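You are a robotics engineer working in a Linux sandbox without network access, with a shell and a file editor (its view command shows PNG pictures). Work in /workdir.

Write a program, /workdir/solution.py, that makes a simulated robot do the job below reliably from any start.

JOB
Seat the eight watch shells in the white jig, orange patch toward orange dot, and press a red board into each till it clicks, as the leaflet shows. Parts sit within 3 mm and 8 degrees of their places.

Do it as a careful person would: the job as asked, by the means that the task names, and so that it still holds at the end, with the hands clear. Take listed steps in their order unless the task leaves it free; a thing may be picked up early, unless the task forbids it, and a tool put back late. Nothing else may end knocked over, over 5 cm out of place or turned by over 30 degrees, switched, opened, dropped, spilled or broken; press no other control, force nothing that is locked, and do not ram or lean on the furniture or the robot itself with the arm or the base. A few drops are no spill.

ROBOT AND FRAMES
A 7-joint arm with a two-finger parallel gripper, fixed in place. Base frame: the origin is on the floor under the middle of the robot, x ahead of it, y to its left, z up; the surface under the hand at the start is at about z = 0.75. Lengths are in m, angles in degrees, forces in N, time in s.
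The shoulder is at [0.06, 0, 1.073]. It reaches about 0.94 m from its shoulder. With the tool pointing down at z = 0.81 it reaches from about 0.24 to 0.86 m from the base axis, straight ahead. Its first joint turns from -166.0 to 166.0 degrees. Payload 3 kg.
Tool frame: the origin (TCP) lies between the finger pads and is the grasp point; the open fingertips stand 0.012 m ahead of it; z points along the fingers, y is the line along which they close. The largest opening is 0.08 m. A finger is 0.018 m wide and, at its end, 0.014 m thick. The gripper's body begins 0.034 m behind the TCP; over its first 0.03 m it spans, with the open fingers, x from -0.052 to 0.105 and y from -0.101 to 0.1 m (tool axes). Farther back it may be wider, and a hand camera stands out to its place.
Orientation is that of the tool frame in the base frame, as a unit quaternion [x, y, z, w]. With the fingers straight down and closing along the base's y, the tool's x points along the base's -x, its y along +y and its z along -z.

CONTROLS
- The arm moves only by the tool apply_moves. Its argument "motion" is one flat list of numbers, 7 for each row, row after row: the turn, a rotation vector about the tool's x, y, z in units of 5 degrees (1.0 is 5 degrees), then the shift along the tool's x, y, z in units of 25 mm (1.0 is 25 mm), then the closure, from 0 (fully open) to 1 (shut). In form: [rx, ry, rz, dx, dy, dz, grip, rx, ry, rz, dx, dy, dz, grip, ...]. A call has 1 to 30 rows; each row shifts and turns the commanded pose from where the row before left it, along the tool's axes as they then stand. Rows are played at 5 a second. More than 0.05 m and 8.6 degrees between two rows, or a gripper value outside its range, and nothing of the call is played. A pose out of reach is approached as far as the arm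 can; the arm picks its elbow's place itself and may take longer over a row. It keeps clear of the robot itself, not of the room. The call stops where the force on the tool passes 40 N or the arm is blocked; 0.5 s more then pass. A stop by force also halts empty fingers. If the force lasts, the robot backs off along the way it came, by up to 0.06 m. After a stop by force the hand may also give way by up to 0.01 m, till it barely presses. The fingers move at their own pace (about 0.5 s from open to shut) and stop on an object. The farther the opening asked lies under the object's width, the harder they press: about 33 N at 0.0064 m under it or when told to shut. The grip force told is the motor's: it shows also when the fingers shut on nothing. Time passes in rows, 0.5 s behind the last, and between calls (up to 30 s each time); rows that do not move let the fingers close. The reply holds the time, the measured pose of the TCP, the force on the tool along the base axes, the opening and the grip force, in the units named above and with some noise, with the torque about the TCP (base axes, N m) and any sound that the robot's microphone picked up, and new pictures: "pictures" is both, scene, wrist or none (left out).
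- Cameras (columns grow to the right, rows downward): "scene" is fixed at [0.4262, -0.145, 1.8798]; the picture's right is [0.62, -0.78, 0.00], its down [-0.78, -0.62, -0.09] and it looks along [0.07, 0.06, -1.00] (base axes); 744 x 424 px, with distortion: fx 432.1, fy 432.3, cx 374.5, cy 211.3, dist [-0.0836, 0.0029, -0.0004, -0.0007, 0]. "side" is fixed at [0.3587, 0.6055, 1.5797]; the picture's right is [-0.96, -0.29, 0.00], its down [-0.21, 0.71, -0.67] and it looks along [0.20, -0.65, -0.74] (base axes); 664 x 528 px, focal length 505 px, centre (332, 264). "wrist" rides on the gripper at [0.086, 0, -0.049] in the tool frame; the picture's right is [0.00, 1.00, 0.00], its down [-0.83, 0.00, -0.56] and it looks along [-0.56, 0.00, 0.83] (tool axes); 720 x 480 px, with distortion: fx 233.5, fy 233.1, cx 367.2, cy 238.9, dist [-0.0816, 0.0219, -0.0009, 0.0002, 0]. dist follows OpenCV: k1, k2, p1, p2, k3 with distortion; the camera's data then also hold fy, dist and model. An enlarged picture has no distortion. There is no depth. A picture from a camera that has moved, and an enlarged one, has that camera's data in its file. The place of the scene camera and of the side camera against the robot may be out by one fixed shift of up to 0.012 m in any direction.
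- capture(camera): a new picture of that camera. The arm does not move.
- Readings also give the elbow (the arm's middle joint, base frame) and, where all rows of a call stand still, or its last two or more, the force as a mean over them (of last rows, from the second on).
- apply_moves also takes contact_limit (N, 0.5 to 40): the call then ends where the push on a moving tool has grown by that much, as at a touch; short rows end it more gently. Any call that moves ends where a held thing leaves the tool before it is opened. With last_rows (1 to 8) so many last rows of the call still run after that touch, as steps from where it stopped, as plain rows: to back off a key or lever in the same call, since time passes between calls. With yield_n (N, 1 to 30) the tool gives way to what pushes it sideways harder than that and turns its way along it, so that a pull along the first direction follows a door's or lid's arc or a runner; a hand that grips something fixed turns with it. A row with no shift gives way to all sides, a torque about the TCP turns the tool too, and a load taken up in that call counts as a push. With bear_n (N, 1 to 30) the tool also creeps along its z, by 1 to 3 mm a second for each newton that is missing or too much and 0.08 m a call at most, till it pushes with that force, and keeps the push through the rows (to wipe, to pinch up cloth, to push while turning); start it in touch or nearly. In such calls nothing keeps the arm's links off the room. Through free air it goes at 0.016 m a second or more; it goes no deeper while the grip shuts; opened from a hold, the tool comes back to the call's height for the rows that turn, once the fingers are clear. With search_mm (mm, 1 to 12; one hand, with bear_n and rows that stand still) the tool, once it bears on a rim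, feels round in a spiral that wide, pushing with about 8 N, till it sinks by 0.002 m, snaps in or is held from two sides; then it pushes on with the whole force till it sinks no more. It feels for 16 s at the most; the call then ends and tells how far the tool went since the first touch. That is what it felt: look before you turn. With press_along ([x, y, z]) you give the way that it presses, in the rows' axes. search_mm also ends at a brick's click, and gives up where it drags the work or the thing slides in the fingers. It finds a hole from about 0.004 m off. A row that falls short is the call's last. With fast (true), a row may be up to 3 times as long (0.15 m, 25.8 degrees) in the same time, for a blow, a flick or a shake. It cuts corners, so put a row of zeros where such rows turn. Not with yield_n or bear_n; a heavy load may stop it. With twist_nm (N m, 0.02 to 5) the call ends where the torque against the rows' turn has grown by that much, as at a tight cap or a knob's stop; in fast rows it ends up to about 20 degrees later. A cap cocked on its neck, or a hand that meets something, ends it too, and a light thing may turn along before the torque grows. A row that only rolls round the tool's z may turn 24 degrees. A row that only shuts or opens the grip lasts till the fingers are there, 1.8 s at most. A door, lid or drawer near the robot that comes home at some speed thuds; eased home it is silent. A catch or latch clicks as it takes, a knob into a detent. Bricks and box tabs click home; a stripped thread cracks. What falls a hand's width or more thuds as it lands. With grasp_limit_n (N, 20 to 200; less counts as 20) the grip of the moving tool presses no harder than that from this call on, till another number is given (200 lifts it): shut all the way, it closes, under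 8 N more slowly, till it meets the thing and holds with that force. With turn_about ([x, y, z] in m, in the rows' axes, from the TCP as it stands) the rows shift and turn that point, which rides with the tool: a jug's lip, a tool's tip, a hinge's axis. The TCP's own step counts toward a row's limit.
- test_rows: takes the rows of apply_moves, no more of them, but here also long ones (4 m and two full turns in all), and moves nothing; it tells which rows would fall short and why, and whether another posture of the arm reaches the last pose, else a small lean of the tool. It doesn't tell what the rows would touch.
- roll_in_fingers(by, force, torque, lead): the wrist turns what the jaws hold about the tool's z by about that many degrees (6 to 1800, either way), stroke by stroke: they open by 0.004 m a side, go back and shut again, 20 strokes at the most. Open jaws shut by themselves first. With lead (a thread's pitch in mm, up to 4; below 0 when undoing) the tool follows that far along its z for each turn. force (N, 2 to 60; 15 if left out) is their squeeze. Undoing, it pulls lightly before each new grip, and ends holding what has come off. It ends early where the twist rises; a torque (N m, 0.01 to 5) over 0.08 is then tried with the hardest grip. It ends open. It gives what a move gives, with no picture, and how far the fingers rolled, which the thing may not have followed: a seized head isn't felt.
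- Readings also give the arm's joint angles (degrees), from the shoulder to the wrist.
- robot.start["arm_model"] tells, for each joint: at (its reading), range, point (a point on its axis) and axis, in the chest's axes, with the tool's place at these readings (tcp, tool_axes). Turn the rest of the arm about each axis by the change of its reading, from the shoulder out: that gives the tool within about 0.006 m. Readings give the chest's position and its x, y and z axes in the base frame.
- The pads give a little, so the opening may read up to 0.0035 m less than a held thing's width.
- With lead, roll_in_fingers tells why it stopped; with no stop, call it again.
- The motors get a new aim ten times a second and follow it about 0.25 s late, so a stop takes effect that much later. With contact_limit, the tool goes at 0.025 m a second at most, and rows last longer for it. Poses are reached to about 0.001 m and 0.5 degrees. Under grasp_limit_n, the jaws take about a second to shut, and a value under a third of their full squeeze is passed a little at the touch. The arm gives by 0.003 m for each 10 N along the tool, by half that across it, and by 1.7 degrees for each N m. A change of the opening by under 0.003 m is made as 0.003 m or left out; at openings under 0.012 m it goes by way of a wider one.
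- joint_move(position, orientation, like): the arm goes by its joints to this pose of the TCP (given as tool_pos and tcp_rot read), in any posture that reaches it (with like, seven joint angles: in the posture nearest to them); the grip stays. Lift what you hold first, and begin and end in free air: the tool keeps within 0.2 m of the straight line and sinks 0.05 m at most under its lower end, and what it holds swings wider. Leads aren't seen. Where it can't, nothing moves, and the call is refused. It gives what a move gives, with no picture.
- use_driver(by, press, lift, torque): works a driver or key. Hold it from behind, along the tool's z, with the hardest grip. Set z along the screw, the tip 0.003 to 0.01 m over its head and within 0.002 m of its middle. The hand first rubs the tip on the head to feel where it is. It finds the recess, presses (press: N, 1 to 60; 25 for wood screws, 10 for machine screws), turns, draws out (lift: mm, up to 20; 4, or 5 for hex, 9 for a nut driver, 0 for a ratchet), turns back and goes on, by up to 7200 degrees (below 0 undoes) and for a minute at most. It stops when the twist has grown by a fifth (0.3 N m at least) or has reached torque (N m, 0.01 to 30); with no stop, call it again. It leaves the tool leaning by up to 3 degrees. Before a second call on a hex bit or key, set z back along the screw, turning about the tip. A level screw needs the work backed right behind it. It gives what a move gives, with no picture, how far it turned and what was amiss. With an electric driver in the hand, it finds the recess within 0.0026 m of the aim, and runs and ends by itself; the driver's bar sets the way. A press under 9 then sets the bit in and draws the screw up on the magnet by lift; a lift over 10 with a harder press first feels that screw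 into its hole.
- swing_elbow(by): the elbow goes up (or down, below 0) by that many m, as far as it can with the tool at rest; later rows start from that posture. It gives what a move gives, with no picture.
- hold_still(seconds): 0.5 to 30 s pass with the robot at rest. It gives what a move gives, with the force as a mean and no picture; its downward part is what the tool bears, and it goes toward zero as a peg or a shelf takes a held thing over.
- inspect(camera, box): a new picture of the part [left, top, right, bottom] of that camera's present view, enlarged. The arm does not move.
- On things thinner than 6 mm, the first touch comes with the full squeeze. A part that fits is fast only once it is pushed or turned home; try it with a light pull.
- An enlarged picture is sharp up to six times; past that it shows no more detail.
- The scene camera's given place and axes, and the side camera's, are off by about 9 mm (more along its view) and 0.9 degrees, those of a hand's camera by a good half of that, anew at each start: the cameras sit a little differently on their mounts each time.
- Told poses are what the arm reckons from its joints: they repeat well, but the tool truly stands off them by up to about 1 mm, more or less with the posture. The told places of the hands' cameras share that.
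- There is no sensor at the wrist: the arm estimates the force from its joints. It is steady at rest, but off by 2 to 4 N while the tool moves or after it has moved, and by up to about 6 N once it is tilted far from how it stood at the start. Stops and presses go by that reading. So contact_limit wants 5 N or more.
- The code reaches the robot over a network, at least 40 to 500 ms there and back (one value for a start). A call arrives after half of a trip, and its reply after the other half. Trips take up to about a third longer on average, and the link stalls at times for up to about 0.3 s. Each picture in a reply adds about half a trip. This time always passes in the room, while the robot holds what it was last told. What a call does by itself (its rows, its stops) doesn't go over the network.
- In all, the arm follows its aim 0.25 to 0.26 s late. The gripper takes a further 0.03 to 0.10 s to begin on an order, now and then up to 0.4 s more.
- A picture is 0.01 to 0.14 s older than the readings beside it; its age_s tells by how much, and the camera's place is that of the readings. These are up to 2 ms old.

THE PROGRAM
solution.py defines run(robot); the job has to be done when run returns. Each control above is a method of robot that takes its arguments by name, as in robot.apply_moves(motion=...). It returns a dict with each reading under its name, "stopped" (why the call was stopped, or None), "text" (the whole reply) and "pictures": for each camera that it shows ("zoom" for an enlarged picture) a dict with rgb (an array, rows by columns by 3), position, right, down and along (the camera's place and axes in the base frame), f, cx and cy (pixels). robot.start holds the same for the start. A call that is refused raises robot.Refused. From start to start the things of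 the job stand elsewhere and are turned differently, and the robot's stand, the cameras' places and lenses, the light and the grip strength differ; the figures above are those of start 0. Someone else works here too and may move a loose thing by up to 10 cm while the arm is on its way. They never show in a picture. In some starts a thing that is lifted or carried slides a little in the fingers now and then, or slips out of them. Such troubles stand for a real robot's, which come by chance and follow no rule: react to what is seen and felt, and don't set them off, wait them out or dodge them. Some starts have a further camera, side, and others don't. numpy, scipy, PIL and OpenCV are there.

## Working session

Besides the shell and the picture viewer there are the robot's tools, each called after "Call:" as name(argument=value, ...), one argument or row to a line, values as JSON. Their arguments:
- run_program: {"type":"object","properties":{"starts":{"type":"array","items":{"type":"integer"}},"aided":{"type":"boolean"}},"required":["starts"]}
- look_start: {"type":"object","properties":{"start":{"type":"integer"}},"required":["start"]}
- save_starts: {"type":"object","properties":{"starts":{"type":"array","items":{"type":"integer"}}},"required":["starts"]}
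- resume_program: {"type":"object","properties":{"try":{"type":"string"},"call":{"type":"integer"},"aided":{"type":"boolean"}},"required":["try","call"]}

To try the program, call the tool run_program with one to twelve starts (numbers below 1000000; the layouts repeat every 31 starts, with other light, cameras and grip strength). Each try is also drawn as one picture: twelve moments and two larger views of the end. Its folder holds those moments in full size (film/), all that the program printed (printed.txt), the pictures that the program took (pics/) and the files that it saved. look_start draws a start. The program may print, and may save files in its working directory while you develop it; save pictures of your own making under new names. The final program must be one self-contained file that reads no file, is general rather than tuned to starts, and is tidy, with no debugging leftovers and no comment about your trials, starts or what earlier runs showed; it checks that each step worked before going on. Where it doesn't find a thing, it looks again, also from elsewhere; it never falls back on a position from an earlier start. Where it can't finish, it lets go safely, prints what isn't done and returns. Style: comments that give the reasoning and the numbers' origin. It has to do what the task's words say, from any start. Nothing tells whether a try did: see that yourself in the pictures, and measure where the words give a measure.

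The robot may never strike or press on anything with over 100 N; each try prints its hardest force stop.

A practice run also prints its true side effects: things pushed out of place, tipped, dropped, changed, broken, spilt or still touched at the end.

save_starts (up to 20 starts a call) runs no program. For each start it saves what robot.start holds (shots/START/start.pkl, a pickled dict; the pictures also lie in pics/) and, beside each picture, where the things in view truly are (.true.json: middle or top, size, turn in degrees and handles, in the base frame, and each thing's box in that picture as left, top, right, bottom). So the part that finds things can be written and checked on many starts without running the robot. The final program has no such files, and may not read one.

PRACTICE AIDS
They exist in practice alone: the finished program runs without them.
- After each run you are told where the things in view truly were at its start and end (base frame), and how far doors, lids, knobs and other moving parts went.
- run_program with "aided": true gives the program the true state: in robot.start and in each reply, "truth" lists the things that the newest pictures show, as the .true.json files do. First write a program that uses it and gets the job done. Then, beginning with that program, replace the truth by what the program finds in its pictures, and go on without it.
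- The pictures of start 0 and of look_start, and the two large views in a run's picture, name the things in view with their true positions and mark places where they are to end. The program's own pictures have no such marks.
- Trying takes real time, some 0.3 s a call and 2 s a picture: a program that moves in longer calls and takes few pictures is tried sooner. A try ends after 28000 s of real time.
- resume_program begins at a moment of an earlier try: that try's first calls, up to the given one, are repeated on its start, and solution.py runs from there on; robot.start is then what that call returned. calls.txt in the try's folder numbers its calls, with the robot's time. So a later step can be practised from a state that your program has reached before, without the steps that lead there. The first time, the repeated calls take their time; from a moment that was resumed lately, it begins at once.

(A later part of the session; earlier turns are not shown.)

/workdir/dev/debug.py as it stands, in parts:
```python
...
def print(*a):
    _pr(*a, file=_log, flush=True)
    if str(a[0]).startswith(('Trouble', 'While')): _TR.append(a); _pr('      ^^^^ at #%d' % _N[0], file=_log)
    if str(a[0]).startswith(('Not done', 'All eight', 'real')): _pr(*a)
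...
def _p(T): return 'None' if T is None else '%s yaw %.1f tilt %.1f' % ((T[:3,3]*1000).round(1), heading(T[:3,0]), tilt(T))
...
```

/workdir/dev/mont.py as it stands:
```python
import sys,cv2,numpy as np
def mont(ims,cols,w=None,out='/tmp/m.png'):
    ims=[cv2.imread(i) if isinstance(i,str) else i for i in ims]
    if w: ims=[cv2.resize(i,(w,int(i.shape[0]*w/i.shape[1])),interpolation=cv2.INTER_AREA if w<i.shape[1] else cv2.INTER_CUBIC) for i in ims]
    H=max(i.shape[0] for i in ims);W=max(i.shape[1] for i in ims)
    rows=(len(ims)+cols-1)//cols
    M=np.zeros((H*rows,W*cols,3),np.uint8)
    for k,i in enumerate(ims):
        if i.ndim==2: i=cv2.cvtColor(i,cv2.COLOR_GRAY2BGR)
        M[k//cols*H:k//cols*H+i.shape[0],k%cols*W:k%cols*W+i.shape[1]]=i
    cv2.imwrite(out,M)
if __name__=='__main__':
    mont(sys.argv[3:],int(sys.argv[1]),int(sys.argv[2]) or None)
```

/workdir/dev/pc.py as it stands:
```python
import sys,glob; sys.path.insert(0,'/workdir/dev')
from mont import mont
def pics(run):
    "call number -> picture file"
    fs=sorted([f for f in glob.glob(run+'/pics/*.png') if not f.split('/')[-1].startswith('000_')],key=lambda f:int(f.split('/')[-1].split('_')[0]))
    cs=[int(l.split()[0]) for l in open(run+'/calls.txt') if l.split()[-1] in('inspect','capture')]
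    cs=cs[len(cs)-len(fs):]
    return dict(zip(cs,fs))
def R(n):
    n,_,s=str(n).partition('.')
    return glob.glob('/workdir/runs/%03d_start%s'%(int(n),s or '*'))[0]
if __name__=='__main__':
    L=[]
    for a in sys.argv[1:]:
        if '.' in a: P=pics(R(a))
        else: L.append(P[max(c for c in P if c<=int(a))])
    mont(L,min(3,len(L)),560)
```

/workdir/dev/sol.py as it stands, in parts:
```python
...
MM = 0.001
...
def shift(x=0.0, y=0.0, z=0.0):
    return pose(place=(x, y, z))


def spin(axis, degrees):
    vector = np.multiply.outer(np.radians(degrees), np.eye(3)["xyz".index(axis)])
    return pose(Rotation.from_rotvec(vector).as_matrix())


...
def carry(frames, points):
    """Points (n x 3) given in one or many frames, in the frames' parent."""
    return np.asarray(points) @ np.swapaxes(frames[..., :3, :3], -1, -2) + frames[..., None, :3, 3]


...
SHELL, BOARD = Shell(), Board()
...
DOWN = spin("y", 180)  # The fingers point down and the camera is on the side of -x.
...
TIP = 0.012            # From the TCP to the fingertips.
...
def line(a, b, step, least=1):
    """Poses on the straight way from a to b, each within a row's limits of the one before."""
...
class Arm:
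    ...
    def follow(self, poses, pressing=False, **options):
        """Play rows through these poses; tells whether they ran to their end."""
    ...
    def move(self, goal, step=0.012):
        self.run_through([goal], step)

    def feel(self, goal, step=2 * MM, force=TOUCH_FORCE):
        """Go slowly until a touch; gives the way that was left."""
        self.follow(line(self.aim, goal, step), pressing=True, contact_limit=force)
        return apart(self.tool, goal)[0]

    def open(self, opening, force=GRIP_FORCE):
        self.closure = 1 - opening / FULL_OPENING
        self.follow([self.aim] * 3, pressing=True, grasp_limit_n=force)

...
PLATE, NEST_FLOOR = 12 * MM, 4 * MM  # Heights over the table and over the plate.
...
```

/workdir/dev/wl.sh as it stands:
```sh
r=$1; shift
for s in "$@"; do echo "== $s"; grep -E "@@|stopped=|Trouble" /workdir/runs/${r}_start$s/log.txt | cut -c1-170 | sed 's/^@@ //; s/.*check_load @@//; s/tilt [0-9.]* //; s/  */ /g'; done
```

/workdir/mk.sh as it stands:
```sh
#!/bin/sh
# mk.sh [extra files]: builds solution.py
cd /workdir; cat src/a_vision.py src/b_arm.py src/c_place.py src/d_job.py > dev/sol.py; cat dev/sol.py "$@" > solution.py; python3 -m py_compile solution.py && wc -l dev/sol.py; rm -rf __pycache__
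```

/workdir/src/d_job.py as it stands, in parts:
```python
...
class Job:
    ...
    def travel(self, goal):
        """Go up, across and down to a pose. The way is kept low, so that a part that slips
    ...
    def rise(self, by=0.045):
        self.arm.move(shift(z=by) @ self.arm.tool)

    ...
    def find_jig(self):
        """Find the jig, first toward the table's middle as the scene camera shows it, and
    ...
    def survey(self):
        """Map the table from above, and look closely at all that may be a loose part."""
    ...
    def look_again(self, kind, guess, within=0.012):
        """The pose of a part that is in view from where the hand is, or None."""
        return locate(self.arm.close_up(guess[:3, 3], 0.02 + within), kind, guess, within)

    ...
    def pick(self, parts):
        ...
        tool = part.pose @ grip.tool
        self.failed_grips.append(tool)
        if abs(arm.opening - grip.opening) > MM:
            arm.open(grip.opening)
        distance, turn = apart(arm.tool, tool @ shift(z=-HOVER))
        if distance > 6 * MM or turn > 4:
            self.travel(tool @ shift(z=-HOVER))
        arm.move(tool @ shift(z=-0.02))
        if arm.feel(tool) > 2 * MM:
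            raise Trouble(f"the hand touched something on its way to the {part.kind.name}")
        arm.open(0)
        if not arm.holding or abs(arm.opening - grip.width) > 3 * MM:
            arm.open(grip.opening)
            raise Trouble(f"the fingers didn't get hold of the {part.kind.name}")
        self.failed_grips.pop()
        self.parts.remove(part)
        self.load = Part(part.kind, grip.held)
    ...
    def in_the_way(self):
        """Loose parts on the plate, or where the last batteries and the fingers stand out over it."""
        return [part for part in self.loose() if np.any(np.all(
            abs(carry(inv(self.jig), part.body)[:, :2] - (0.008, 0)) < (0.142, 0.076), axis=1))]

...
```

View /tmp/m.png

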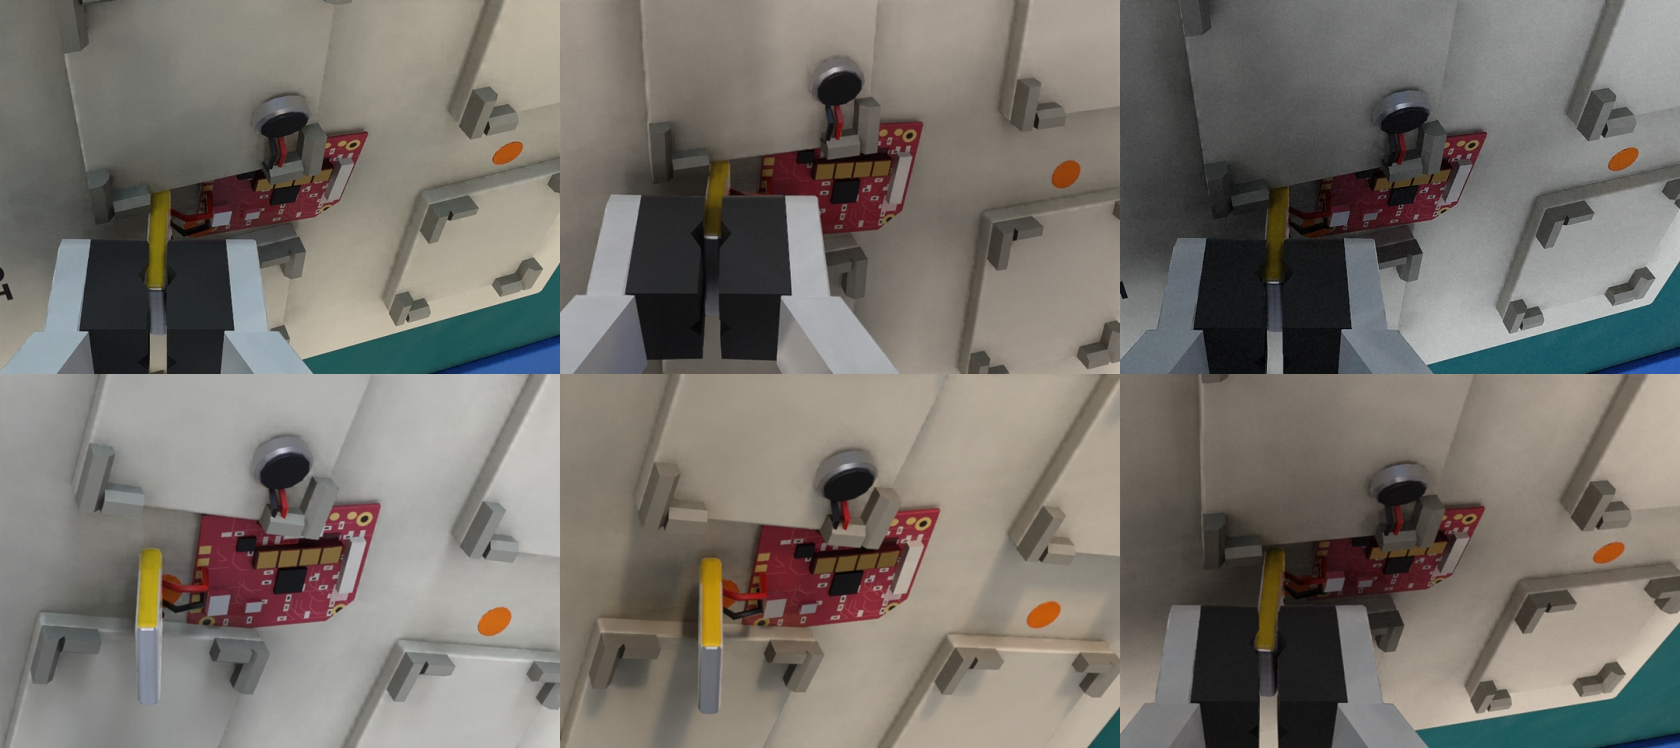

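```bash
cd /workdir && for r in 014 017 018; do sh dev/wl.sh $r 12 | cut -c1-110 | head -14; done; python3 dev/pc.py 18.12 36 50 70
```

```text
== 12
83.1 start [ 68.5 -15.5 -0.4] yaw -79.3 n [3.4 1.3] ['35,-35:1.9', '105,-35:1.8'] F [-1. 5. 2.] M [-0.13 0.03 
89.8 pull 12 [0.9 0.3 0. ] [ 68.9 -15.4 -0.3] yaw -78.7 n [3. 1.1] ['35,-35:1.6', '105,-35:2.3'] F [10. 5. -0.
96.1 held [ 68.9 -15.5 -0.3] yaw -78.6 n [2.9 1.3] ['35,-35:1.5', '105,-35:2.3'] F [10. 5. -0.] M [-0.13 -0.07
102.3 held [ 68.9 -15.5 -0.2] yaw -78.6 n [3. 1.5] ['35,-35:1.6', '105,-35:2.3'] F [10. 5. -0.] M [-0.11 -0.08
107.8 pull 22 [0.9 0.3 0. ] [ 68.9 -15.5 -0.2] yaw -78.1 n [3.2 1.5] ['35,-35:1.5', '105,-35:2.4'] F [20. 9. -
114.0 held [ 68.7 -15.3 -0.4] yaw -78.0 n [3.1 1.4] ['35,-35:1.7', '105,-35:2.2'] F [20. 8. -1.] M [-0.11 -0.1
120.2 held [ 68.4 -15.1 -0.6] yaw -78.0 n [3.3 1.4] ['35,-35:1.9', '105,-35:1.9'] F [20. 8. -1.] M [-0.11 -0.1
125.7 pull 30 [0.9 0.3 0. ] [ 68.5 -15. -0.3] yaw -77.8 n [3.1 1.3] ['35,-35:1.9', '105,-35:2.1'] F [28. 7. 2.
131.9 held [ 68.3 -14.9 -0.6] yaw -77.7 n [3.4 1.3] ['35,-35:1.9', '105,-35:1.9'] F [28. 7. 2.] M [-0.1 -0.24 
138.1 held [ 68.4 -14.9 -0.3] yaw -77.7 n [3.2 1.2] ['35,-35:1.8', '105,-35:2.0'] F [28. 6. 2.] M [-0.12 -0.25
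143.7 relaxed [ 68.5 -15.4 -0.5] yaw -78.8 n [3.2 1.2] ['35,-35:1.9', '105,-35:1.9'] F [ 6. -0. 0.] M [-0.11 -
148.0 lift 8 [ 68.7 -15.4 -0.1] yaw -79.4 n [2.7 0.9] ['35,-35:1.8', '105,-35:1.9'] F [2. 1. 6.] M [-0.13 -0.2
154.2 held [ 68.2 -15.4 -0.7] yaw -79.5 n [3.1 0.9] ['35,-35:2.0', '105,-35:1.4'] F [2. 2. 6.] M [-0.12 -0.19 
== 12
80 [ 68.9 -14.6 -0.4] yaw -79.6 n [3.1 1.4] hooked 1.6 other 2.1 F [-0. 6. -3.] w 2.6 -> [0. 4.] -4 [0. 0.]
85 [ 69. -14.7 -0.8] yaw -81.5 n [3.1 0.8] hooked 1.4 other 1.7 F [ 1. 14. 6.] w 2.7 -> [0.5 3. ] -4 [0.5 0.9]
90 [ 69. -14.5 -0.6] yaw -81.7 n [3.3 0.8] hooked 1.3 other 1.8 F [ 1. 14. 11.] w 2.9 -> [0.5 3. ] -4 [0.5 0.9
95 [ 68.7 -14.7 -0.4] yaw -82.2 n [3.1 0.7] hooked 1.6 other 1.3 F [ 2. 15. 9.] w 3.0 -> [1. 0.] -4 [0. 0.]
101 [ 68.5 -14.7 -0.3] yaw -82.2 n [3.3 0.8] hooked 1.8 other 1.2 F [11. 1. 10.] w 3.0 -> [1. 4.] -4 [0. 0.]
106 [ 68.7 -14.6 -0.4] yaw -82.2 n [3.3 0.5] hooked 1.6 other 1.3 F [ 6. 15. 8.] w 3.0 -> [0.5 4. ] -3 [0. 0.]
111 [ 68.9 -14.6 -0.5] yaw -82.6 n [ 3. -0.2] hooked 1.5 other 1.4 F [ 3. 18. 9.] w 2.9 -> [0.5 4. ] -3 [0.5 0
Trouble the board is stuck between the nests
== 12
77 [ 68.5 -15.1 -0. ] yaw -79.1 n [3.1 1. ] deep 1.8 F [1. 1. 2.] w 2.7 h [1.1 6.9] -> [1. 0.] -11 0
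83 [ 68.5 -15.5 0. ] yaw -80.8 n [3.2 0.8] deep 1.8 F [14. 1. 0.] w 2.7 h [1.2 6.9] -> [1. 0.] -9 0
88 [ 68.6 -15.2 -0.2] yaw -81.6 n [3.1 0.5] deep 1.8 F [18. 0. 1.] w 2.7 h [1.1 7.3] -> [1. 0.] -8 0
94 [ 69. -15.9 -0.3] yaw -81.9 n [3.2 0.5] deep 1.7 F [18. -0. 0.] w 2.7 h [0.5 7.1] -> [1. 0.] -8 0
99 [ 69. -16. -0.4] yaw -82.6 n [3.2 0.6] deep 1.6 F [18. 0. -0.] w 2.7 h [0.8 7.1] -> [1. 0.] -7 0
105 [ 68.6 -16.2 0. ] yaw -83.4 n [ 2.8 -0.3] deep 1.9 F [17. 0. 1.] w 3.0 h [1.3 6.7] -> [1. 0.] -7 0
110 [ 68.9 -15.8 -0.2] yaw -84.0 n [ 3. -0.6] deep 1.5 F [18. 0. -0.] w 2.7 h [1. 7.1] -> [1. 0.] -6 0
116 [ 69. -15.6 -0.4] yaw -84.6 n [ 2.8 -0.5] deep 1.4 F [19. 1. -1.] w 2.7 h [1.3 7.3] -> [1. 0.] -5 0
121 [ 68.7 -15.7 -0.3] yaw -85.3 n [ 2.7 -0.6] deep 1.8 F [17. 1. 0.] w 2.7 h [1.6 7.2] -> [1. 0.] -5 0
127 [ 68.7 -16. -0.3] yaw -85.7 n [ 2.9 -0.6] deep 1.7 F [18. 0. 0.] w 2.7 h [1.2 7.1] -> [1. 0.] -4 0
132 [ 68.7 -16.3 -0.3] yaw -86.3 n [ 2.9 -0.6] deep 1.8 F [17. 0. 0.] w 2.7 h [1.4 6.9] -> [1. 0.] -4 0
138 [ 68.8 -16.3 -0.3] yaw -87.6 n [ 2.8 -0.5] deep 1.7 F [12. -1. 8.] w 2.9 h [1.7 7.7] -> [1. 0.] -2 0
143 [ 68.6 -16.9 0. ] yaw -88.5 n [ 3.1 -0.4] deep 2.0 F [11. 0. 10.] w 2.9 h [2.2 7.6] -> [1. 0.] -1 0
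```

```bash
cd /workdir && sed -i 's/if arm.feel(tool) > 2 \* MM:/if arm.feel(tool) > 3 * MM:/' src/d_job.py && cat > dev/t7p.py <<'E'
PLANS = [
 None, None, None, None,
 [((36,0,0),(0,0,9),7,-86)],
 None,
 [((33,0,-14),(0,0,12),7,-88)],
 [((30,-14,-14),(0,0,12),7,-88)],
]
def shove(job, part, plan):
    arm, R = job.arm, job.jig[:3, :3]
    L = inv(job.jig) @ part.pose
    m = carry(L, [(0.005, -0.022, 0.003)])[0]
    tool = job.jig @ shift(m[0] - 0.0165, m[1] - 0.0105, NEST_FLOOR + TIP) @ spin("z", 180) @ DOWN
    job.travel(shift(z=0.05) @ tool); arm.open(0, force=200)
    arm.move(shift(z=0.008) @ tool); arm.feel(shift(z=-0.003) @ tool, MM, force=6)
    print('@@ touch', (inv(job.jig) @ arm.tool)[:3, 3] / MM, arm.reading['ft_force'])
    arm.move(shift(z=0.0012) @ arm.tool)
    frame = part.pose
    for f, n in plan:
        for _ in range(n):
            for i in range(5):
                lack = (f + np.array(arm.reading['ft_force']) @ R[:, 0]) / 5 * MM
                arm.follow(line(arm.aim, shift(*R[:, 0] * np.clip(lack, -2 * MM, 2 * MM)) @ arm.aim, MM, least=5), pressing=True)
            seen = job.look_again(BOARD, frame); frame = frame if seen is None else seen; L = inv(job.jig) @ frame
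            print('@@', '%.0f' % arm.reading['time_s'], f, _p(L), 'n', (L[:2,2]*57).round(1), 'motor', (carry(L, [(0.005,-0.022,0.003)])[0]*1000).round(1), 'F', (-np.array(arm.reading['ft_force']) @ R).round(0), 'tool', ((inv(job.jig) @ arm.tool)[:3, 3] / MM).round(1), '' if seen is not None else 'UNSEEN')
    arm.follow(line(arm.aim, shift(z=0.004) @ tool, 2 * MM), pressing=True); job.rise()
_run0 = _run
def _run(robot):
    k = int(np.argmin([norm(np.array(robot.start['tool_pos'][:2]) - p) for p in ((0.3923, -0.1102), (0.3801, -0.0668), (0.4797, 0.2245), (0.486, -0.068), (0.4348, 0.2152), (0.3402, -0.3457), (0.4127, -0.2548), (0.4012, -0.2727))]))
    if PLANS[k]: return _run0(robot)
    job = Job(robot); job.find_jig(); job.survey()
    shove(job, job.in_the_way()[0], [[(22, 3), (29, 3), (36, 4)], [(36, 8)]][k % 2])
E
./mk.sh dev/debug.py dev/t7.py dev/t7p.py
```

```text
1413 dev/sol.py
```

Call:
run_program(
  starts=[12,43,136,198],
  aided=true,
)

```text
start 12: the program ran to its end; ended at 168 s after 96 calls; force stops 0; side effects: none; picture: runs/023_start12/film.png
truly, at the start (base frame, m): bare watch shell middle [0.454, 0.31, 0.759], turned -86.0 degrees; bare watch shell middle [0.449, 0.236, 0.759], turned -93.0 degrees; bare watch shell middle [0.51, 0.306, 0.759], turned 76.0 degrees; bare watch shell middle [0.505, 0.232, 0.759], turned -96.0 degrees; bare watch shell middle [0.566, 0.303, 0.759], turned -104.0 degrees; bare watch shell middle [0.561, 0.229, 0.759], turned 90.0 degrees; bare watch shell middle [0.622, 0.299, 0.759], turned -95.0 degrees; bare watch shell middle [0.617, 0.226, 0.759], turned -84.0 degrees; red watch board middle [0.482, -0.362, 0.761], turned -91.0 degrees; red watch board middle [0.586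, -0.11, 0.773], turned -169.0 degrees; red watch board middle [0.45, -0.058, 0.761], turned -41.0 degrees; red watch board middle [0.739, -0.496, 0.761], turned 3.0 degrees; red watch board middle [0.639, -0.499, 0.762], turned -23.0 degrees; red watch board middle [0.854, -0.324, 0.761], turned -171.0 degrees; red watch board middle [0.828, -0.389, 0.761], turned 75.0 degrees; red watch board middle [0.696, -0.337, 0.773], turned 123.0 degrees
truly, at the end (base frame, m): bare watch shell middle [0.454, 0.31, 0.759], turned -86.0 degrees; bare watch shell middle [0.449, 0.236, 0.759], turned -93.0 degrees; bare watch shell middle [0.51, 0.306, 0.759], turned 76.0 degrees; bare watch shell middle [0.505, 0.232, 0.759], turned -96.0 degrees; bare watch shell middle [0.566, 0.303, 0.759], turned -104.0 degrees; bare watch shell middle [0.561, 0.229, 0.759], turned 90.0 degrees; bare watch shell middle [0.622, 0.299, 0.759], turned -95.0 degrees; bare watch shell middle [0.617, 0.226, 0.759], turned -84.0 degrees; red watch board middle [0.482, -0.362, 0.761], turned -91.0 degrees; red watch board middle [0.584, -0.108, 0.773], turned 176.0 degrees; red watch board middle [0.45, -0.058, 0.761], turned -41.0 degrees; red watch board middle [0.739, -0.496, 0.761], turned 3.0 degrees; red watch board middle [0.639, -0.499, 0.762], turned -23.0 degrees; red watch board middle [0.854, -0.324, 0.761], turned -171.0 degrees; red watch board middle [0.828, -0.389, 0.761], turned 75.0 degrees; red watch board middle [0.696, -0.337, 0.773], turned 123.0 degrees
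real 119 cpu 6 troubles 0

start 43: the program ran to its end; ended at 154 s after 83 calls; force stops 2, the hardest at 41 N; side effects: none; picture: runs/023_start43/film.png
truly, at the start (base frame, m): bare watch shell middle [0.454, 0.31, 0.759], turned -86.0 degrees; bare watch shell middle [0.449, 0.236, 0.759], turned -93.0 degrees; bare watch shell middle [0.51, 0.306, 0.759], turned 76.0 degrees; bare watch shell middle [0.505, 0.232, 0.759], turned -96.0 degrees; bare watch shell middle [0.566, 0.303, 0.759], turned -104.0 degrees; bare watch shell middle [0.561, 0.229, 0.759], turned 90.0 degrees; bare watch shell middle [0.622, 0.299, 0.759], turned -95.0 degrees; bare watch shell middle [0.617, 0.226, 0.759], turned -84.0 degrees; red watch board middle [0.482, -0.362, 0.761], turned -91.0 degrees; red watch board middle [0.586, -0.11, 0.773], turned -169.0 degrees; red watch board middle [0.45, -0.058, 0.761], turned -41.0 degrees; red watch board middle [0.739, -0.496, 0.761], turned 3.0 degrees; red watch board middle [0.639, -0.499, 0.762], turned -23.0 degrees; red watch board middle [0.854, -0.324, 0.761], turned -171.0 degrees; red watch board middle [0.828, -0.389, 0.761], turned 75.0 degrees; red watch board middle [0.696, -0.337, 0.773], turned 123.0 degrees
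truly, at the end (base frame, m): bare watch shell middle [0.454, 0.31, 0.759], turned -86.0 degrees; bare watch shell middle [0.449, 0.236, 0.759], turned -93.0 degrees; bare watch shell middle [0.51, 0.306, 0.759], turned 76.0 degrees; bare watch shell middle [0.505, 0.232, 0.759], turned -96.0 degrees; bare watch shell middle [0.566, 0.303, 0.759], turned -104.0 degrees; bare watch shell middle [0.561, 0.229, 0.759], turned 90.0 degrees; bare watch shell middle [0.622, 0.299, 0.759], turned -95.0 degrees; bare watch shell middle [0.617, 0.226, 0.759], turned -84.0 degrees; red watch board middle [0.482, -0.362, 0.761], turned -91.0 degrees; red watch board middle [0.585, -0.108, 0.773], turned 179.0 degrees; red watch board middle [0.45, -0.058, 0.761], turned -41.0 degrees; red watch board middle [0.739, -0.496, 0.761], turned 3.0 degrees; red watch board middle [0.639, -0.499, 0.762], turned -23.0 degrees; red watch board middle [0.854, -0.324, 0.761], turned -171.0 degrees; red watch board middle [0.828, -0.389, 0.761], turned 75.0 degrees; red watch board middle [0.696, -0.337, 0.773], turned 123.0 degrees
real 110 cpu 6 troubles 0

start 136: the program ran to its end; ended at 164 s after 92 calls; force stops 0; side effects: none; picture: runs/023_start136/film.png
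truly, at the start (base frame, m): bare watch shell middle [0.454, 0.31, 0.759], turned -86.0 degrees; bare watch shell middle [0.449, 0.236, 0.759], turned -93.0 degrees; bare watch shell middle [0.51, 0.306, 0.759], turned 76.0 degrees; bare watch shell middle [0.505, 0.232, 0.759], turned -96.0 degrees; bare watch shell middle [0.566, 0.303, 0.759], turned -104.0 degrees; bare watch shell middle [0.561, 0.229, 0.759], turned 90.0 degrees; bare watch shell middle [0.622, 0.299, 0.759], turned -95.0 degrees; bare watch shell middle [0.617, 0.226, 0.759], turned -84.0 degrees; red watch board middle [0.482, -0.362, 0.761], turned -91.0 degrees; red watch board middle [0.586, -0.11, 0.773], turned -169.0 degrees; red watch board middle [0.45, -0.058, 0.761], turned -41.0 degrees; red watch board middle [0.739, -0.496, 0.761], turned 3.0 degrees; red watch board middle [0.639, -0.499, 0.762], turned -23.0 degrees; red watch board middle [0.854, -0.324, 0.761], turned -171.0 degrees; red watch board middle [0.828, -0.389, 0.761], turned 75.0 degrees; red watch board middle [0.696, -0.337, 0.773], turned 123.0 degrees
truly, at the end (base frame, m): bare watch shell middle [0.454, 0.31, 0.759], turned -86.0 degrees; bare watch shell middle [0.449, 0.236, 0.759], turned -93.0 degrees; bare watch shell middle [0.51, 0.306, 0.759], turned 76.0 degrees; bare watch shell middle [0.505, 0.232, 0.759], turned -96.0 degrees; bare watch shell middle [0.566, 0.303, 0.759], turned -104.0 degrees; bare watch shell middle [0.561, 0.229, 0.759], turned 90.0 degrees; bare watch shell middle [0.622, 0.299, 0.759], turned -95.0 degrees; bare watch shell middle [0.617, 0.226, 0.759], turned -84.0 degrees; red watch board middle [0.482, -0.362, 0.761], turned -91.0 degrees; red watch board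 middle [0.58, -0.111, 0.773], turned -170.0 degrees; red watch board middle [0.45, -0.058, 0.761], turned -41.0 degrees; red watch board middle [0.739, -0.496, 0.761], turned 3.0 degrees; red watch board middle [0.639, -0.499, 0.762], turned -23.0 degrees; red watch board middle [0.854, -0.324, 0.761], turned -171.0 degrees; red watch board middle [0.828, -0.389, 0.761], turned 75.0 degrees; red watch board middle [0.696, -0.337, 0.773], turned 123.0 degrees
real 124 cpu 6 troubles 1

start 198: the program ran to its end; ended at 151 s after 94 calls; force stops 0; side effects: none; picture: runs/023_start198/film.png
truly, at the start (base frame, m): bare watch shell middle [0.454, 0.31, 0.759], turned -86.0 degrees; bare watch shell middle [0.449, 0.236, 0.759], turned -93.0 degrees; bare watch shell middle [0.51, 0.306, 0.759], turned 76.0 degrees; bare watch shell middle [0.505, 0.232, 0.759], turned -96.0 degrees; bare watch shell middle [0.566, 0.303, 0.759], turned -104.0 degrees; bare watch shell middle [0.561, 0.229, 0.759], turned 90.0 degrees; bare watch shell middle [0.622, 0.299, 0.759], turned -95.0 degrees; bare watch shell middle [0.617, 0.226, 0.759], turned -84.0 degrees; red watch board middle [0.482, -0.362, 0.761], turned -91.0 degrees; red watch board middle [0.586, -0.11, 0.773], turned -169.0 degrees; red watch board middle [0.45, -0.058, 0.761], turned -41.0 degrees; red watch board middle [0.739, -0.496, 0.761], turned 3.0 degrees; red watch board middle [0.639, -0.499, 0.762], turned -23.0 degrees; red watch board middle [0.854, -0.324, 0.761], turned -171.0 degrees; red watch board middle [0.828, -0.389, 0.761], turned 75.0 degrees; red watch board middle [0.696, -0.337, 0.773], turned 123.0 degrees
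truly, at the end (base frame, m): bare watch shell middle [0.454, 0.31, 0.759], turned -86.0 degrees; bare watch shell middle [0.449, 0.236, 0.759], turned -93.0 degrees; bare watch shell middle [0.51, 0.306, 0.759], turned 76.0 degrees; bare watch shell middle [0.505, 0.232, 0.759], turned -96.0 degrees; bare watch shell middle [0.566, 0.303, 0.759], turned -104.0 degrees; bare watch shell middle [0.561, 0.229, 0.759], turned 90.0 degrees; bare watch shell middle [0.622, 0.299, 0.759], turned -95.0 degrees; bare watch shell middle [0.617, 0.226, 0.759], turned -84.0 degrees; red watch board middle [0.482, -0.362, 0.761], turned -91.0 degrees; red watch board middle [0.586, -0.109, 0.773], turned -174.0 degrees; red watch board middle [0.45, -0.058, 0.761], turned -41.0 degrees; red watch board middle [0.739, -0.496, 0.761], turned 3.0 degrees; red watch board middle [0.639, -0.499, 0.762], turned -23.0 degrees; red watch board middle [0.854, -0.324, 0.761], turned -171.0 degrees; red watch board middle [0.828, -0.389, 0.761], turned 75.0 degrees; red watch board middle [0.696, -0.337, 0.773], turned 123.0 degrees
real 121 cpu 6 troubles 1
```

```bash
cd /workdir && r=$(ls runs | tail -1 | cut -c1-3); echo $r; sh dev/wl.sh $r 12 43 136 198 | cut -c1-150
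```

```text
023
== 12
 71.9 #33 follow stopped=stopped in row 12: the force on the tool changed by as much as was asked; the commanded pose now lies on the row's line, as f
touch [ 31.58540331 -34.08718858 16.01066102] [-0.5, -0.4, -0.3]
81 22 [ 68.9 -15.6 -0.4] yaw -80.3 n [3.1 1. ] motor [ 48.3 -24.1 3.9] F [14. -2. 2.] tool [ 35.4 -33.8 16.5] 
90 22 [ 68.5 -16.2 -0.5] yaw -82.2 n [3.2 0.6] motor [ 47.6 -24.1 3.7] F [ 4. 1. -5.] tool [ 46.6 -33.5 19.2] 
99 22 [ 68.5 -16.2 -0.3] yaw -84.9 n [ 2.9 -0.5] motor [ 47.3 -23.2 3.7] F [20. 2. -6.] tool [ 46.8 -33.4 19.1] 
108 29 [ 68.5 -16.6 -0.5] yaw -86.5 n [ 3.1 -0.4] motor [ 47. -22.9 3.6] F [30. -0. -7.] tool [ 46.8 -33.4 19.2] 
116 29 [ 68.6 -17.1 -0.5] yaw -87.9 n [ 3.1 -0.4] motor [ 47. -23. 3.7] F [29. -0. -7.] tool [ 46.9 -33.4 19.2] 
125 29 [ 68.5 -17.6 -0.4] yaw -89.4 n [ 3.2 -0.4] motor [ 46.7 -22.9 3.7] F [29. -0. -7.] tool [ 46.9 -33.4 19.3] 
134 36 [ 68.6 -18. -0.4] yaw -90.9 n [ 2.9 -0.7] motor [ 46.7 -22.7 3.7] F [36. 2. -8.] tool [ 47. -33.3 19.3] 
143 36 [ 68.7 -18.4 -0.2] yaw -91.3 n [ 3. -0.6] motor [ 46.8 -22.9 3.9] F [22. 1. -8.] tool [ 53. -33.2 20. ] 
151 36 [ 68.5 -18.3 -0.4] yaw -90.7 n [ 3.2 -0.5] motor [ 46.7 -23. 3.8] F [ 12. -10. -3.] tool [ 67.8 -29.8 19.6] 
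160 36 [ 68.5 -18.3 -0.4] yaw -90.7 n [ 3.2 -0.5] motor [ 46.7 -23. 3.8] F [ 12. -11. -1.] tool [ 78.2 -29.3 19.7] UNSEEN
== 43
 73.7 #32 follow stopped=stopped in row 11: the force on the tool changed by as much as was asked; the commanded pose now lies on the row's line, as f
touch [ 32.11912862 -33.06279866 16.16508702] [0.6, -0.2, 0.7]
83 36 [ 69.7 -15.7 -0.3] yaw -80.1 n [2.9 1. ] motor [ 49.1 -24.4 3.9] F [12. -1. -1.] tool [ 36. -33.1 17.1] 
92 36 [ 69.2 -15.9 -0.4] yaw -82.1 n [3.2 0.7] motor [ 48.3 -23.8 3.9] F [12. 1. -7.] tool [ 47.6 -32.7 19.6] 
102 36 [ 69.3 -16.1 -0.4] yaw -84.2 n [ 3.1 -0.2] motor [ 48.1 -23.3 3.7] F [13. -1. -8.] tool [ 55.9 -32.4 19.8] 
111 36 [ 69.2 -15.9 0. ] yaw -84.7 n [ 3. -0.2] motor [ 48. -22.9 4.1] F [30. 1. -8.] tool [ 58.4 -32.3 19.8] 
120 36 [ 69.4 -15.3 -0.3] yaw -83.0 n [ 3.2 -0.1] motor [ 48.4 -22.9 3.9] F [33. 1. -8.] tool [ 61.1 -32. 19.7] 
 122.0 #64 follow stopped=stopped in row 4: the force on the tool passed its limit at 40 N (the readings are from after the stop); the commanded pose 
129 36 [ 68.9 -15.6 -0.6] yaw -84.0 n [ 3.2 -0.3] motor [ 47.8 -22.8 3.6] F [ 15. -11. -2.] tool [ 64. -28.3 21.2] 
138 36 [ 68.9 -16. -0.6] yaw -85.8 n [ 3.2 -0.4] motor [ 47.6 -22.7 3.6] F [ 12. -10. -3.] tool [ 74.8 -27.7 21.6] 
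147 36 [ 70.9 -14.7 -0.8] yaw -3.9 n [ -9.6 -21.9] motor [ 75.3 -36.4 -5.9] F [ 0. 1. -5.] tool [ 90.5 -31.2 19.6] 
 151.9 #82 follow stopped=stopped in row 15: the force on the tool passed its limit at 41 N (the readings are from after the stop); the commanded pose
== 136
 81.9 #37 follow stopped=stopped in row 10: the force on the tool changed by as much as was asked; the commanded pose now lies on the row's line, as f
grip 42.1
85 start [ 68.7 -14.9 -0.2] yaw -79.3 n [3. 0.9] motor [ 48.2 -23.9 4. ] F [ 1. 4. -1.] w 2.5 h [1. 7.] 
94 (36, 0, 0)(0, 0, -6) [ 69. -15. -0.4] yaw -81.6 n [3.2 0.5] motor [ 48.1 -23.1 3.8] F [28. 3. 0.] w 2.6 h [1. 7.] 
103 (36, 0, 0)(0, 0, -4) [ 69.5 -15.4 -0.4] yaw -80.3 n [3.2 0.9] motor [ 48.8 -24. 3.9] F [35. -1. 0.] w 2.9 h [0. 7.] 
112 (36, 0, 0)(0, 0, -5) [ 69.4 -16.2 -0.5] yaw -80.1 n [3. 1.1] motor [ 48.8 -24.8 3.8] F [36. -1. 0.] w 2.9 h [1. 8.] 
121 (36, 0, 0)(0, 0, -5) [ 69.4 -17.1 -0.2] yaw -80.1 n [3. 1.3] motor [ 48.7 -25.8 4.1] F [36. -0. 0.] w 2.9 h [1. 7.] 
130 (36, 0, 0)(0, 0, -5) [ 69.8 -17.8 -0.3] yaw -80.0 n [2.9 1.2] motor [ 49.1 -26.4 3.9] F [36. -0. 0.] w 2.9 h [1. 7.] 
139 (36, 0, 0)(0, 0, -5) [ 69.8 -18.7 -0.3] yaw -80.0 n [2.9 1.3] motor [ 49.2 -27.4 4. ] F [36. -0. 0.] w 2.9 h [0. 7.] 
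148 (36, 0, 0)(0, 0, -6) [ 69.9 -19.6 -0.4] yaw -80.2 n [3. 1.4] motor [ 49.3 -28.2 3.8] F [36. 1. 1.] w 3.0 h [1. 8.] 
157 (0, 0, 0)(0, 0, 0) [ 70.1 -20.3 -0.7] yaw -79.2 n [3.1 1.2] motor [ 49.6 -29.3 3.6] F [10. 1. 0.] w 2.5 h [0. 8.] 
Trouble stuck
== 198
grip 37.3
78 start [ 69.1 -14.8 -0. ] yaw -79.2 n [3.1 0.9] motor [ 48.6 -23.8 4.2] F [ 1. 5. -1.] w 2.5 h [0. 7.] 
86 (33, 0, -14)(0, 0, -8) [ 68.9 -15.1 0.1] yaw -82.6 n [3.5 0.1] motor [ 47.9 -22.8 4.4] F [ 26. 7. -13.] w 3.1 h [1. 7.] 
94 (33, 0, -14)(0, 0, -5) [ 69.2 -15.1 -0.2] yaw -82.6 n [3.4 0. ] motor [ 48.3 -22.9 4.1] F [ 32. 2. -13.] w 2.8 h [0. 7.] 
102 (33, 0, -14)(0, 0, -5) [ 69.1 -15.3 0. ] yaw -82.8 n [3.5 0.2] motor [ 48.1 -23. 4.4] F [ 31. -1. -12.] w 2.8 h [1. 7.] 
111 (33, 0, -14)(0, 0, -5) [ 69.4 -15.2 -0.2] yaw -82.9 n [3.4 0. ] motor [ 48.4 -22.9 4.1] F [ 33. -1. -15.] w 2.8 h [0. 7.] 
119 (33, 0, -14)(0, 0, -5) [ 69.2 -15.2 -0. ] yaw -83.1 n [3.4 0.2] motor [ 48.1 -22.9 4.3] F [ 34. 1. -16.] w 2.8 h [1. 7.] 
127 (33, 0, -14)(0, 0, -4) [ 69.3 -15. -0.4] yaw -83.4 n [ 3. -0.5] motor [ 48.2 -22.6 3.7] F [ 33. -1. -13.] w 2.8 h [1. 8.] 
135 (33, 0, -14)(0, 0, -4) [ 69.4 -15.2 0. ] yaw -83.5 n [ 3. -0.6] motor [ 48.3 -22.7 4.1] F [ 33. -0. -15.] w 2.8 h [1. 7.] 
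144 (0, 0, 0)(0, 0, 0) [ 69.1 -15.2 -0.3] yaw -83.5 n [ 3. -0.6] motor [ 48. -22.7 3.7] F [10. -4. -0.] w 2.5 h [1. 8.] 
Trouble stuck
```

```bash
cd /workdir && cat > dev/t7p.py <<'E'
PLANS = [
 [((14,-27,0),(0,0,5),10,-85), ((24,-12,0),(0,0,7),4,-92)],
 [((14,-27,0),(0,0,5),10,-83), ((24,-12,0),(0,0,7),4,-92)],
 [((14,-27,0),(0,0,5),10,-81), ((24,-12,0),(0,0,7),4,-92)],
 None,
 [((18,-30,0),(0,0,5),10,-87), ((28,-12,0),(0,0,7),4,-92)],
]
E
./mk.sh dev/debug.py dev/t7.py dev/t7p.py
```

```text
1413 dev/sol.py
```

Call:
run_program(
  starts=[12,74,136],
  aided=true,
)

```text
start 12: the program ran to its end; ended at 216 s after 133 calls; force stops 0; side effects: none; picture: runs/024_start12/film.png
truly, at the start (base frame, m): bare watch shell middle [0.454, 0.31, 0.759], turned -86.0 degrees; bare watch shell middle [0.449, 0.236, 0.759], turned -93.0 degrees; bare watch shell middle [0.51, 0.306, 0.759], turned 76.0 degrees; bare watch shell middle [0.505, 0.232, 0.759], turned -96.0 degrees; bare watch shell middle [0.566, 0.303, 0.759], turned -104.0 degrees; bare watch shell middle [0.561, 0.229, 0.759], turned 90.0 degrees; bare watch shell middle [0.622, 0.299, 0.759], turned -95.0 degrees; bare watch shell middle [0.617, 0.226, 0.759], turned -84.0 degrees; red watch board middle [0.482, -0.362, 0.761], turned -91.0 degrees; red watch board middle [0.586, -0.11, 0.773], turned -169.0 degrees; red watch board middle [0.45, -0.058, 0.761], turned -41.0 degrees; red watch board middle [0.739, -0.496, 0.761], turned 3.0 degrees; red watch board middle [0.639, -0.499, 0.762], turned -23.0 degrees; red watch board middle [0.854, -0.324, 0.761], turned -171.0 degrees; red watch board middle [0.828, -0.389, 0.761], turned 75.0 degrees; red watch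 board middle [0.696, -0.337, 0.773], turned 123.0 degrees
truly, at the end (base frame, m): bare watch shell middle [0.454, 0.31, 0.759], turned -86.0 degrees; bare watch shell middle [0.449, 0.236, 0.759], turned -93.0 degrees; bare watch shell middle [0.51, 0.306, 0.759], turned 76.0 degrees; bare watch shell middle [0.505, 0.232, 0.759], turned -96.0 degrees; bare watch shell middle [0.566, 0.303, 0.759], turned -104.0 degrees; bare watch shell middle [0.561, 0.229, 0.759], turned 90.0 degrees; bare watch shell middle [0.622, 0.299, 0.759], turned -95.0 degrees; bare watch shell middle [0.617, 0.226, 0.759], turned -84.0 degrees; red watch board middle [0.482, -0.362, 0.761], turned -91.0 degrees; red watch board middle [0.57, -0.109, 0.773], turned -176.0 degrees; red watch board middle [0.45, -0.058, 0.761], turned -41.0 degrees; red watch board middle [0.739, -0.496, 0.761], turned 3.0 degrees; red watch board middle [0.639, -0.499, 0.762], turned -23.0 degrees; red watch board middle [0.854, -0.324, 0.761], turned -171.0 degrees; red watch board middle [0.828, -0.389, 0.761], turned 75.0 degrees; red watch board middle [0.696, -0.337, 0.773], turned 123.0 degrees
real 138 cpu 7 troubles 1

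start 74: the program ran to its end; ended at 223 s after 134 calls; force stops 0; side effects: none; picture: runs/024_start74/film.png
truly, at the start (base frame, m): bare watch shell middle [0.454, 0.31, 0.759], turned -86.0 degrees; bare watch shell middle [0.449, 0.236, 0.759], turned -93.0 degrees; bare watch shell middle [0.51, 0.306, 0.759], turned 76.0 degrees; bare watch shell middle [0.505, 0.232, 0.759], turned -96.0 degrees; bare watch shell middle [0.566, 0.303, 0.759], turned -104.0 degrees; bare watch shell middle [0.561, 0.229, 0.759], turned 90.0 degrees; bare watch shell middle [0.622, 0.299, 0.759], turned -95.0 degrees; bare watch shell middle [0.617, 0.226, 0.759], turned -84.0 degrees; red watch board middle [0.482, -0.362, 0.761], turned -91.0 degrees; red watch board middle [0.586, -0.11, 0.773], turned -169.0 degrees; red watch board middle [0.45, -0.058, 0.761], turned -41.0 degrees; red watch board middle [0.739, -0.496, 0.761], turned 3.0 degrees; red watch board middle [0.639, -0.499, 0.762], turned -23.0 degrees; red watch board middle [0.854, -0.324, 0.761], turned -171.0 degrees; red watch board middle [0.828, -0.389, 0.761], turned 75.0 degrees; red watch board middle [0.696, -0.337, 0.773], turned 123.0 degrees
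truly, at the end (base frame, m): bare watch shell middle [0.454, 0.31, 0.759], turned -86.0 degrees; bare watch shell middle [0.449, 0.236, 0.759], turned -93.0 degrees; bare watch shell middle [0.51, 0.306, 0.759], turned 76.0 degrees; bare watch shell middle [0.505, 0.232, 0.759], turned -96.0 degrees; bare watch shell middle [0.566, 0.303, 0.759], turned -104.0 degrees; bare watch shell middle [0.561, 0.229, 0.759], turned 90.0 degrees; bare watch shell middle [0.622, 0.299, 0.759], turned -95.0 degrees; bare watch shell middle [0.617, 0.226, 0.759], turned -84.0 degrees; red watch board middle [0.482, -0.362, 0.761], turned -91.0 degrees; red watch board middle [0.579, -0.11, 0.773], turned -170.0 degrees; red watch board middle [0.45, -0.058, 0.761], turned -41.0 degrees; red watch board middle [0.739, -0.496, 0.761], turned 3.0 degrees; red watch board middle [0.639, -0.499, 0.762], turned -23.0 degrees; red watch board middle [0.854, -0.324, 0.761], turned -171.0 degrees; red watch board middle [0.828, -0.389, 0.761], turned 75.0 degrees; red watch board middle [0.696, -0.337, 0.773], turned 123.0 degrees
real 135 cpu 7 troubles 1

start 136: the program ran to its end; ended at 228 s after 134 calls; force stops 0; side effects: none; picture: runs/024_start136/film.png
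truly, at the start (base frame, m): bare watch shell middle [0.454, 0.31, 0.759], turned -86.0 degrees; bare watch shell middle [0.449, 0.236, 0.759], turned -93.0 degrees; bare watch shell middle [0.51, 0.306, 0.759], turned 76.0 degrees; bare watch shell middle [0.505, 0.232, 0.759], turned -96.0 degrees; bare watch shell middle [0.566, 0.303, 0.759], turned -104.0 degrees; bare watch shell middle [0.561, 0.229, 0.759], turned 90.0 degrees; bare watch shell middle [0.622, 0.299, 0.759], turned -95.0 degrees; bare watch shell middle [0.617, 0.226, 0.759], turned -84.0 degrees; red watch board middle [0.482, -0.362, 0.761], turned -91.0 degrees; red watch board middle [0.586, -0.11, 0.773], turned -169.0 degrees; red watch board middle [0.45, -0.058, 0.761], turned -41.0 degrees; red watch board middle [0.739, -0.496, 0.761], turned 3.0 degrees; red watch board middle [0.639, -0.499, 0.762], turned -23.0 degrees; red watch board middle [0.854, -0.324, 0.761], turned -171.0 degrees; red watch board middle [0.828, -0.389, 0.761], turned 75.0 degrees; red watch board middle [0.696, -0.337, 0.773], turned 123.0 degrees
truly, at the end (base frame, m): bare watch shell middle [0.454, 0.31, 0.759], turned -86.0 degrees; bare watch shell middle [0.449, 0.236, 0.759], turned -93.0 degrees; bare watch shell middle [0.51, 0.306, 0.759], turned 76.0 degrees; bare watch shell middle [0.505, 0.232, 0.759], turned -96.0 degrees; bare watch shell middle [0.566, 0.303, 0.759], turned -104.0 degrees; bare watch shell middle [0.561, 0.229, 0.759], turned 90.0 degrees; bare watch shell middle [0.622, 0.299, 0.759], turned -95.0 degrees; bare watch shell middle [0.617, 0.226, 0.759], turned -84.0 degrees; red watch board middle [0.482, -0.362, 0.761], turned -91.0 degrees; red watch board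 middle [0.565, -0.109, 0.773], turned -176.0 degrees; red watch board middle [0.45, -0.058, 0.761], turned -41.0 degrees; red watch board middle [0.739, -0.496, 0.761], turned 3.0 degrees; red watch board middle [0.639, -0.499, 0.762], turned -23.0 degrees; red watch board middle [0.854, -0.324, 0.761], turned -171.0 degrees; red watch board middle [0.828, -0.389, 0.761], turned 75.0 degrees; red watch board middle [0.696, -0.337, 0.773], turned 123.0 degrees
real 145 cpu 8 troubles 1
```

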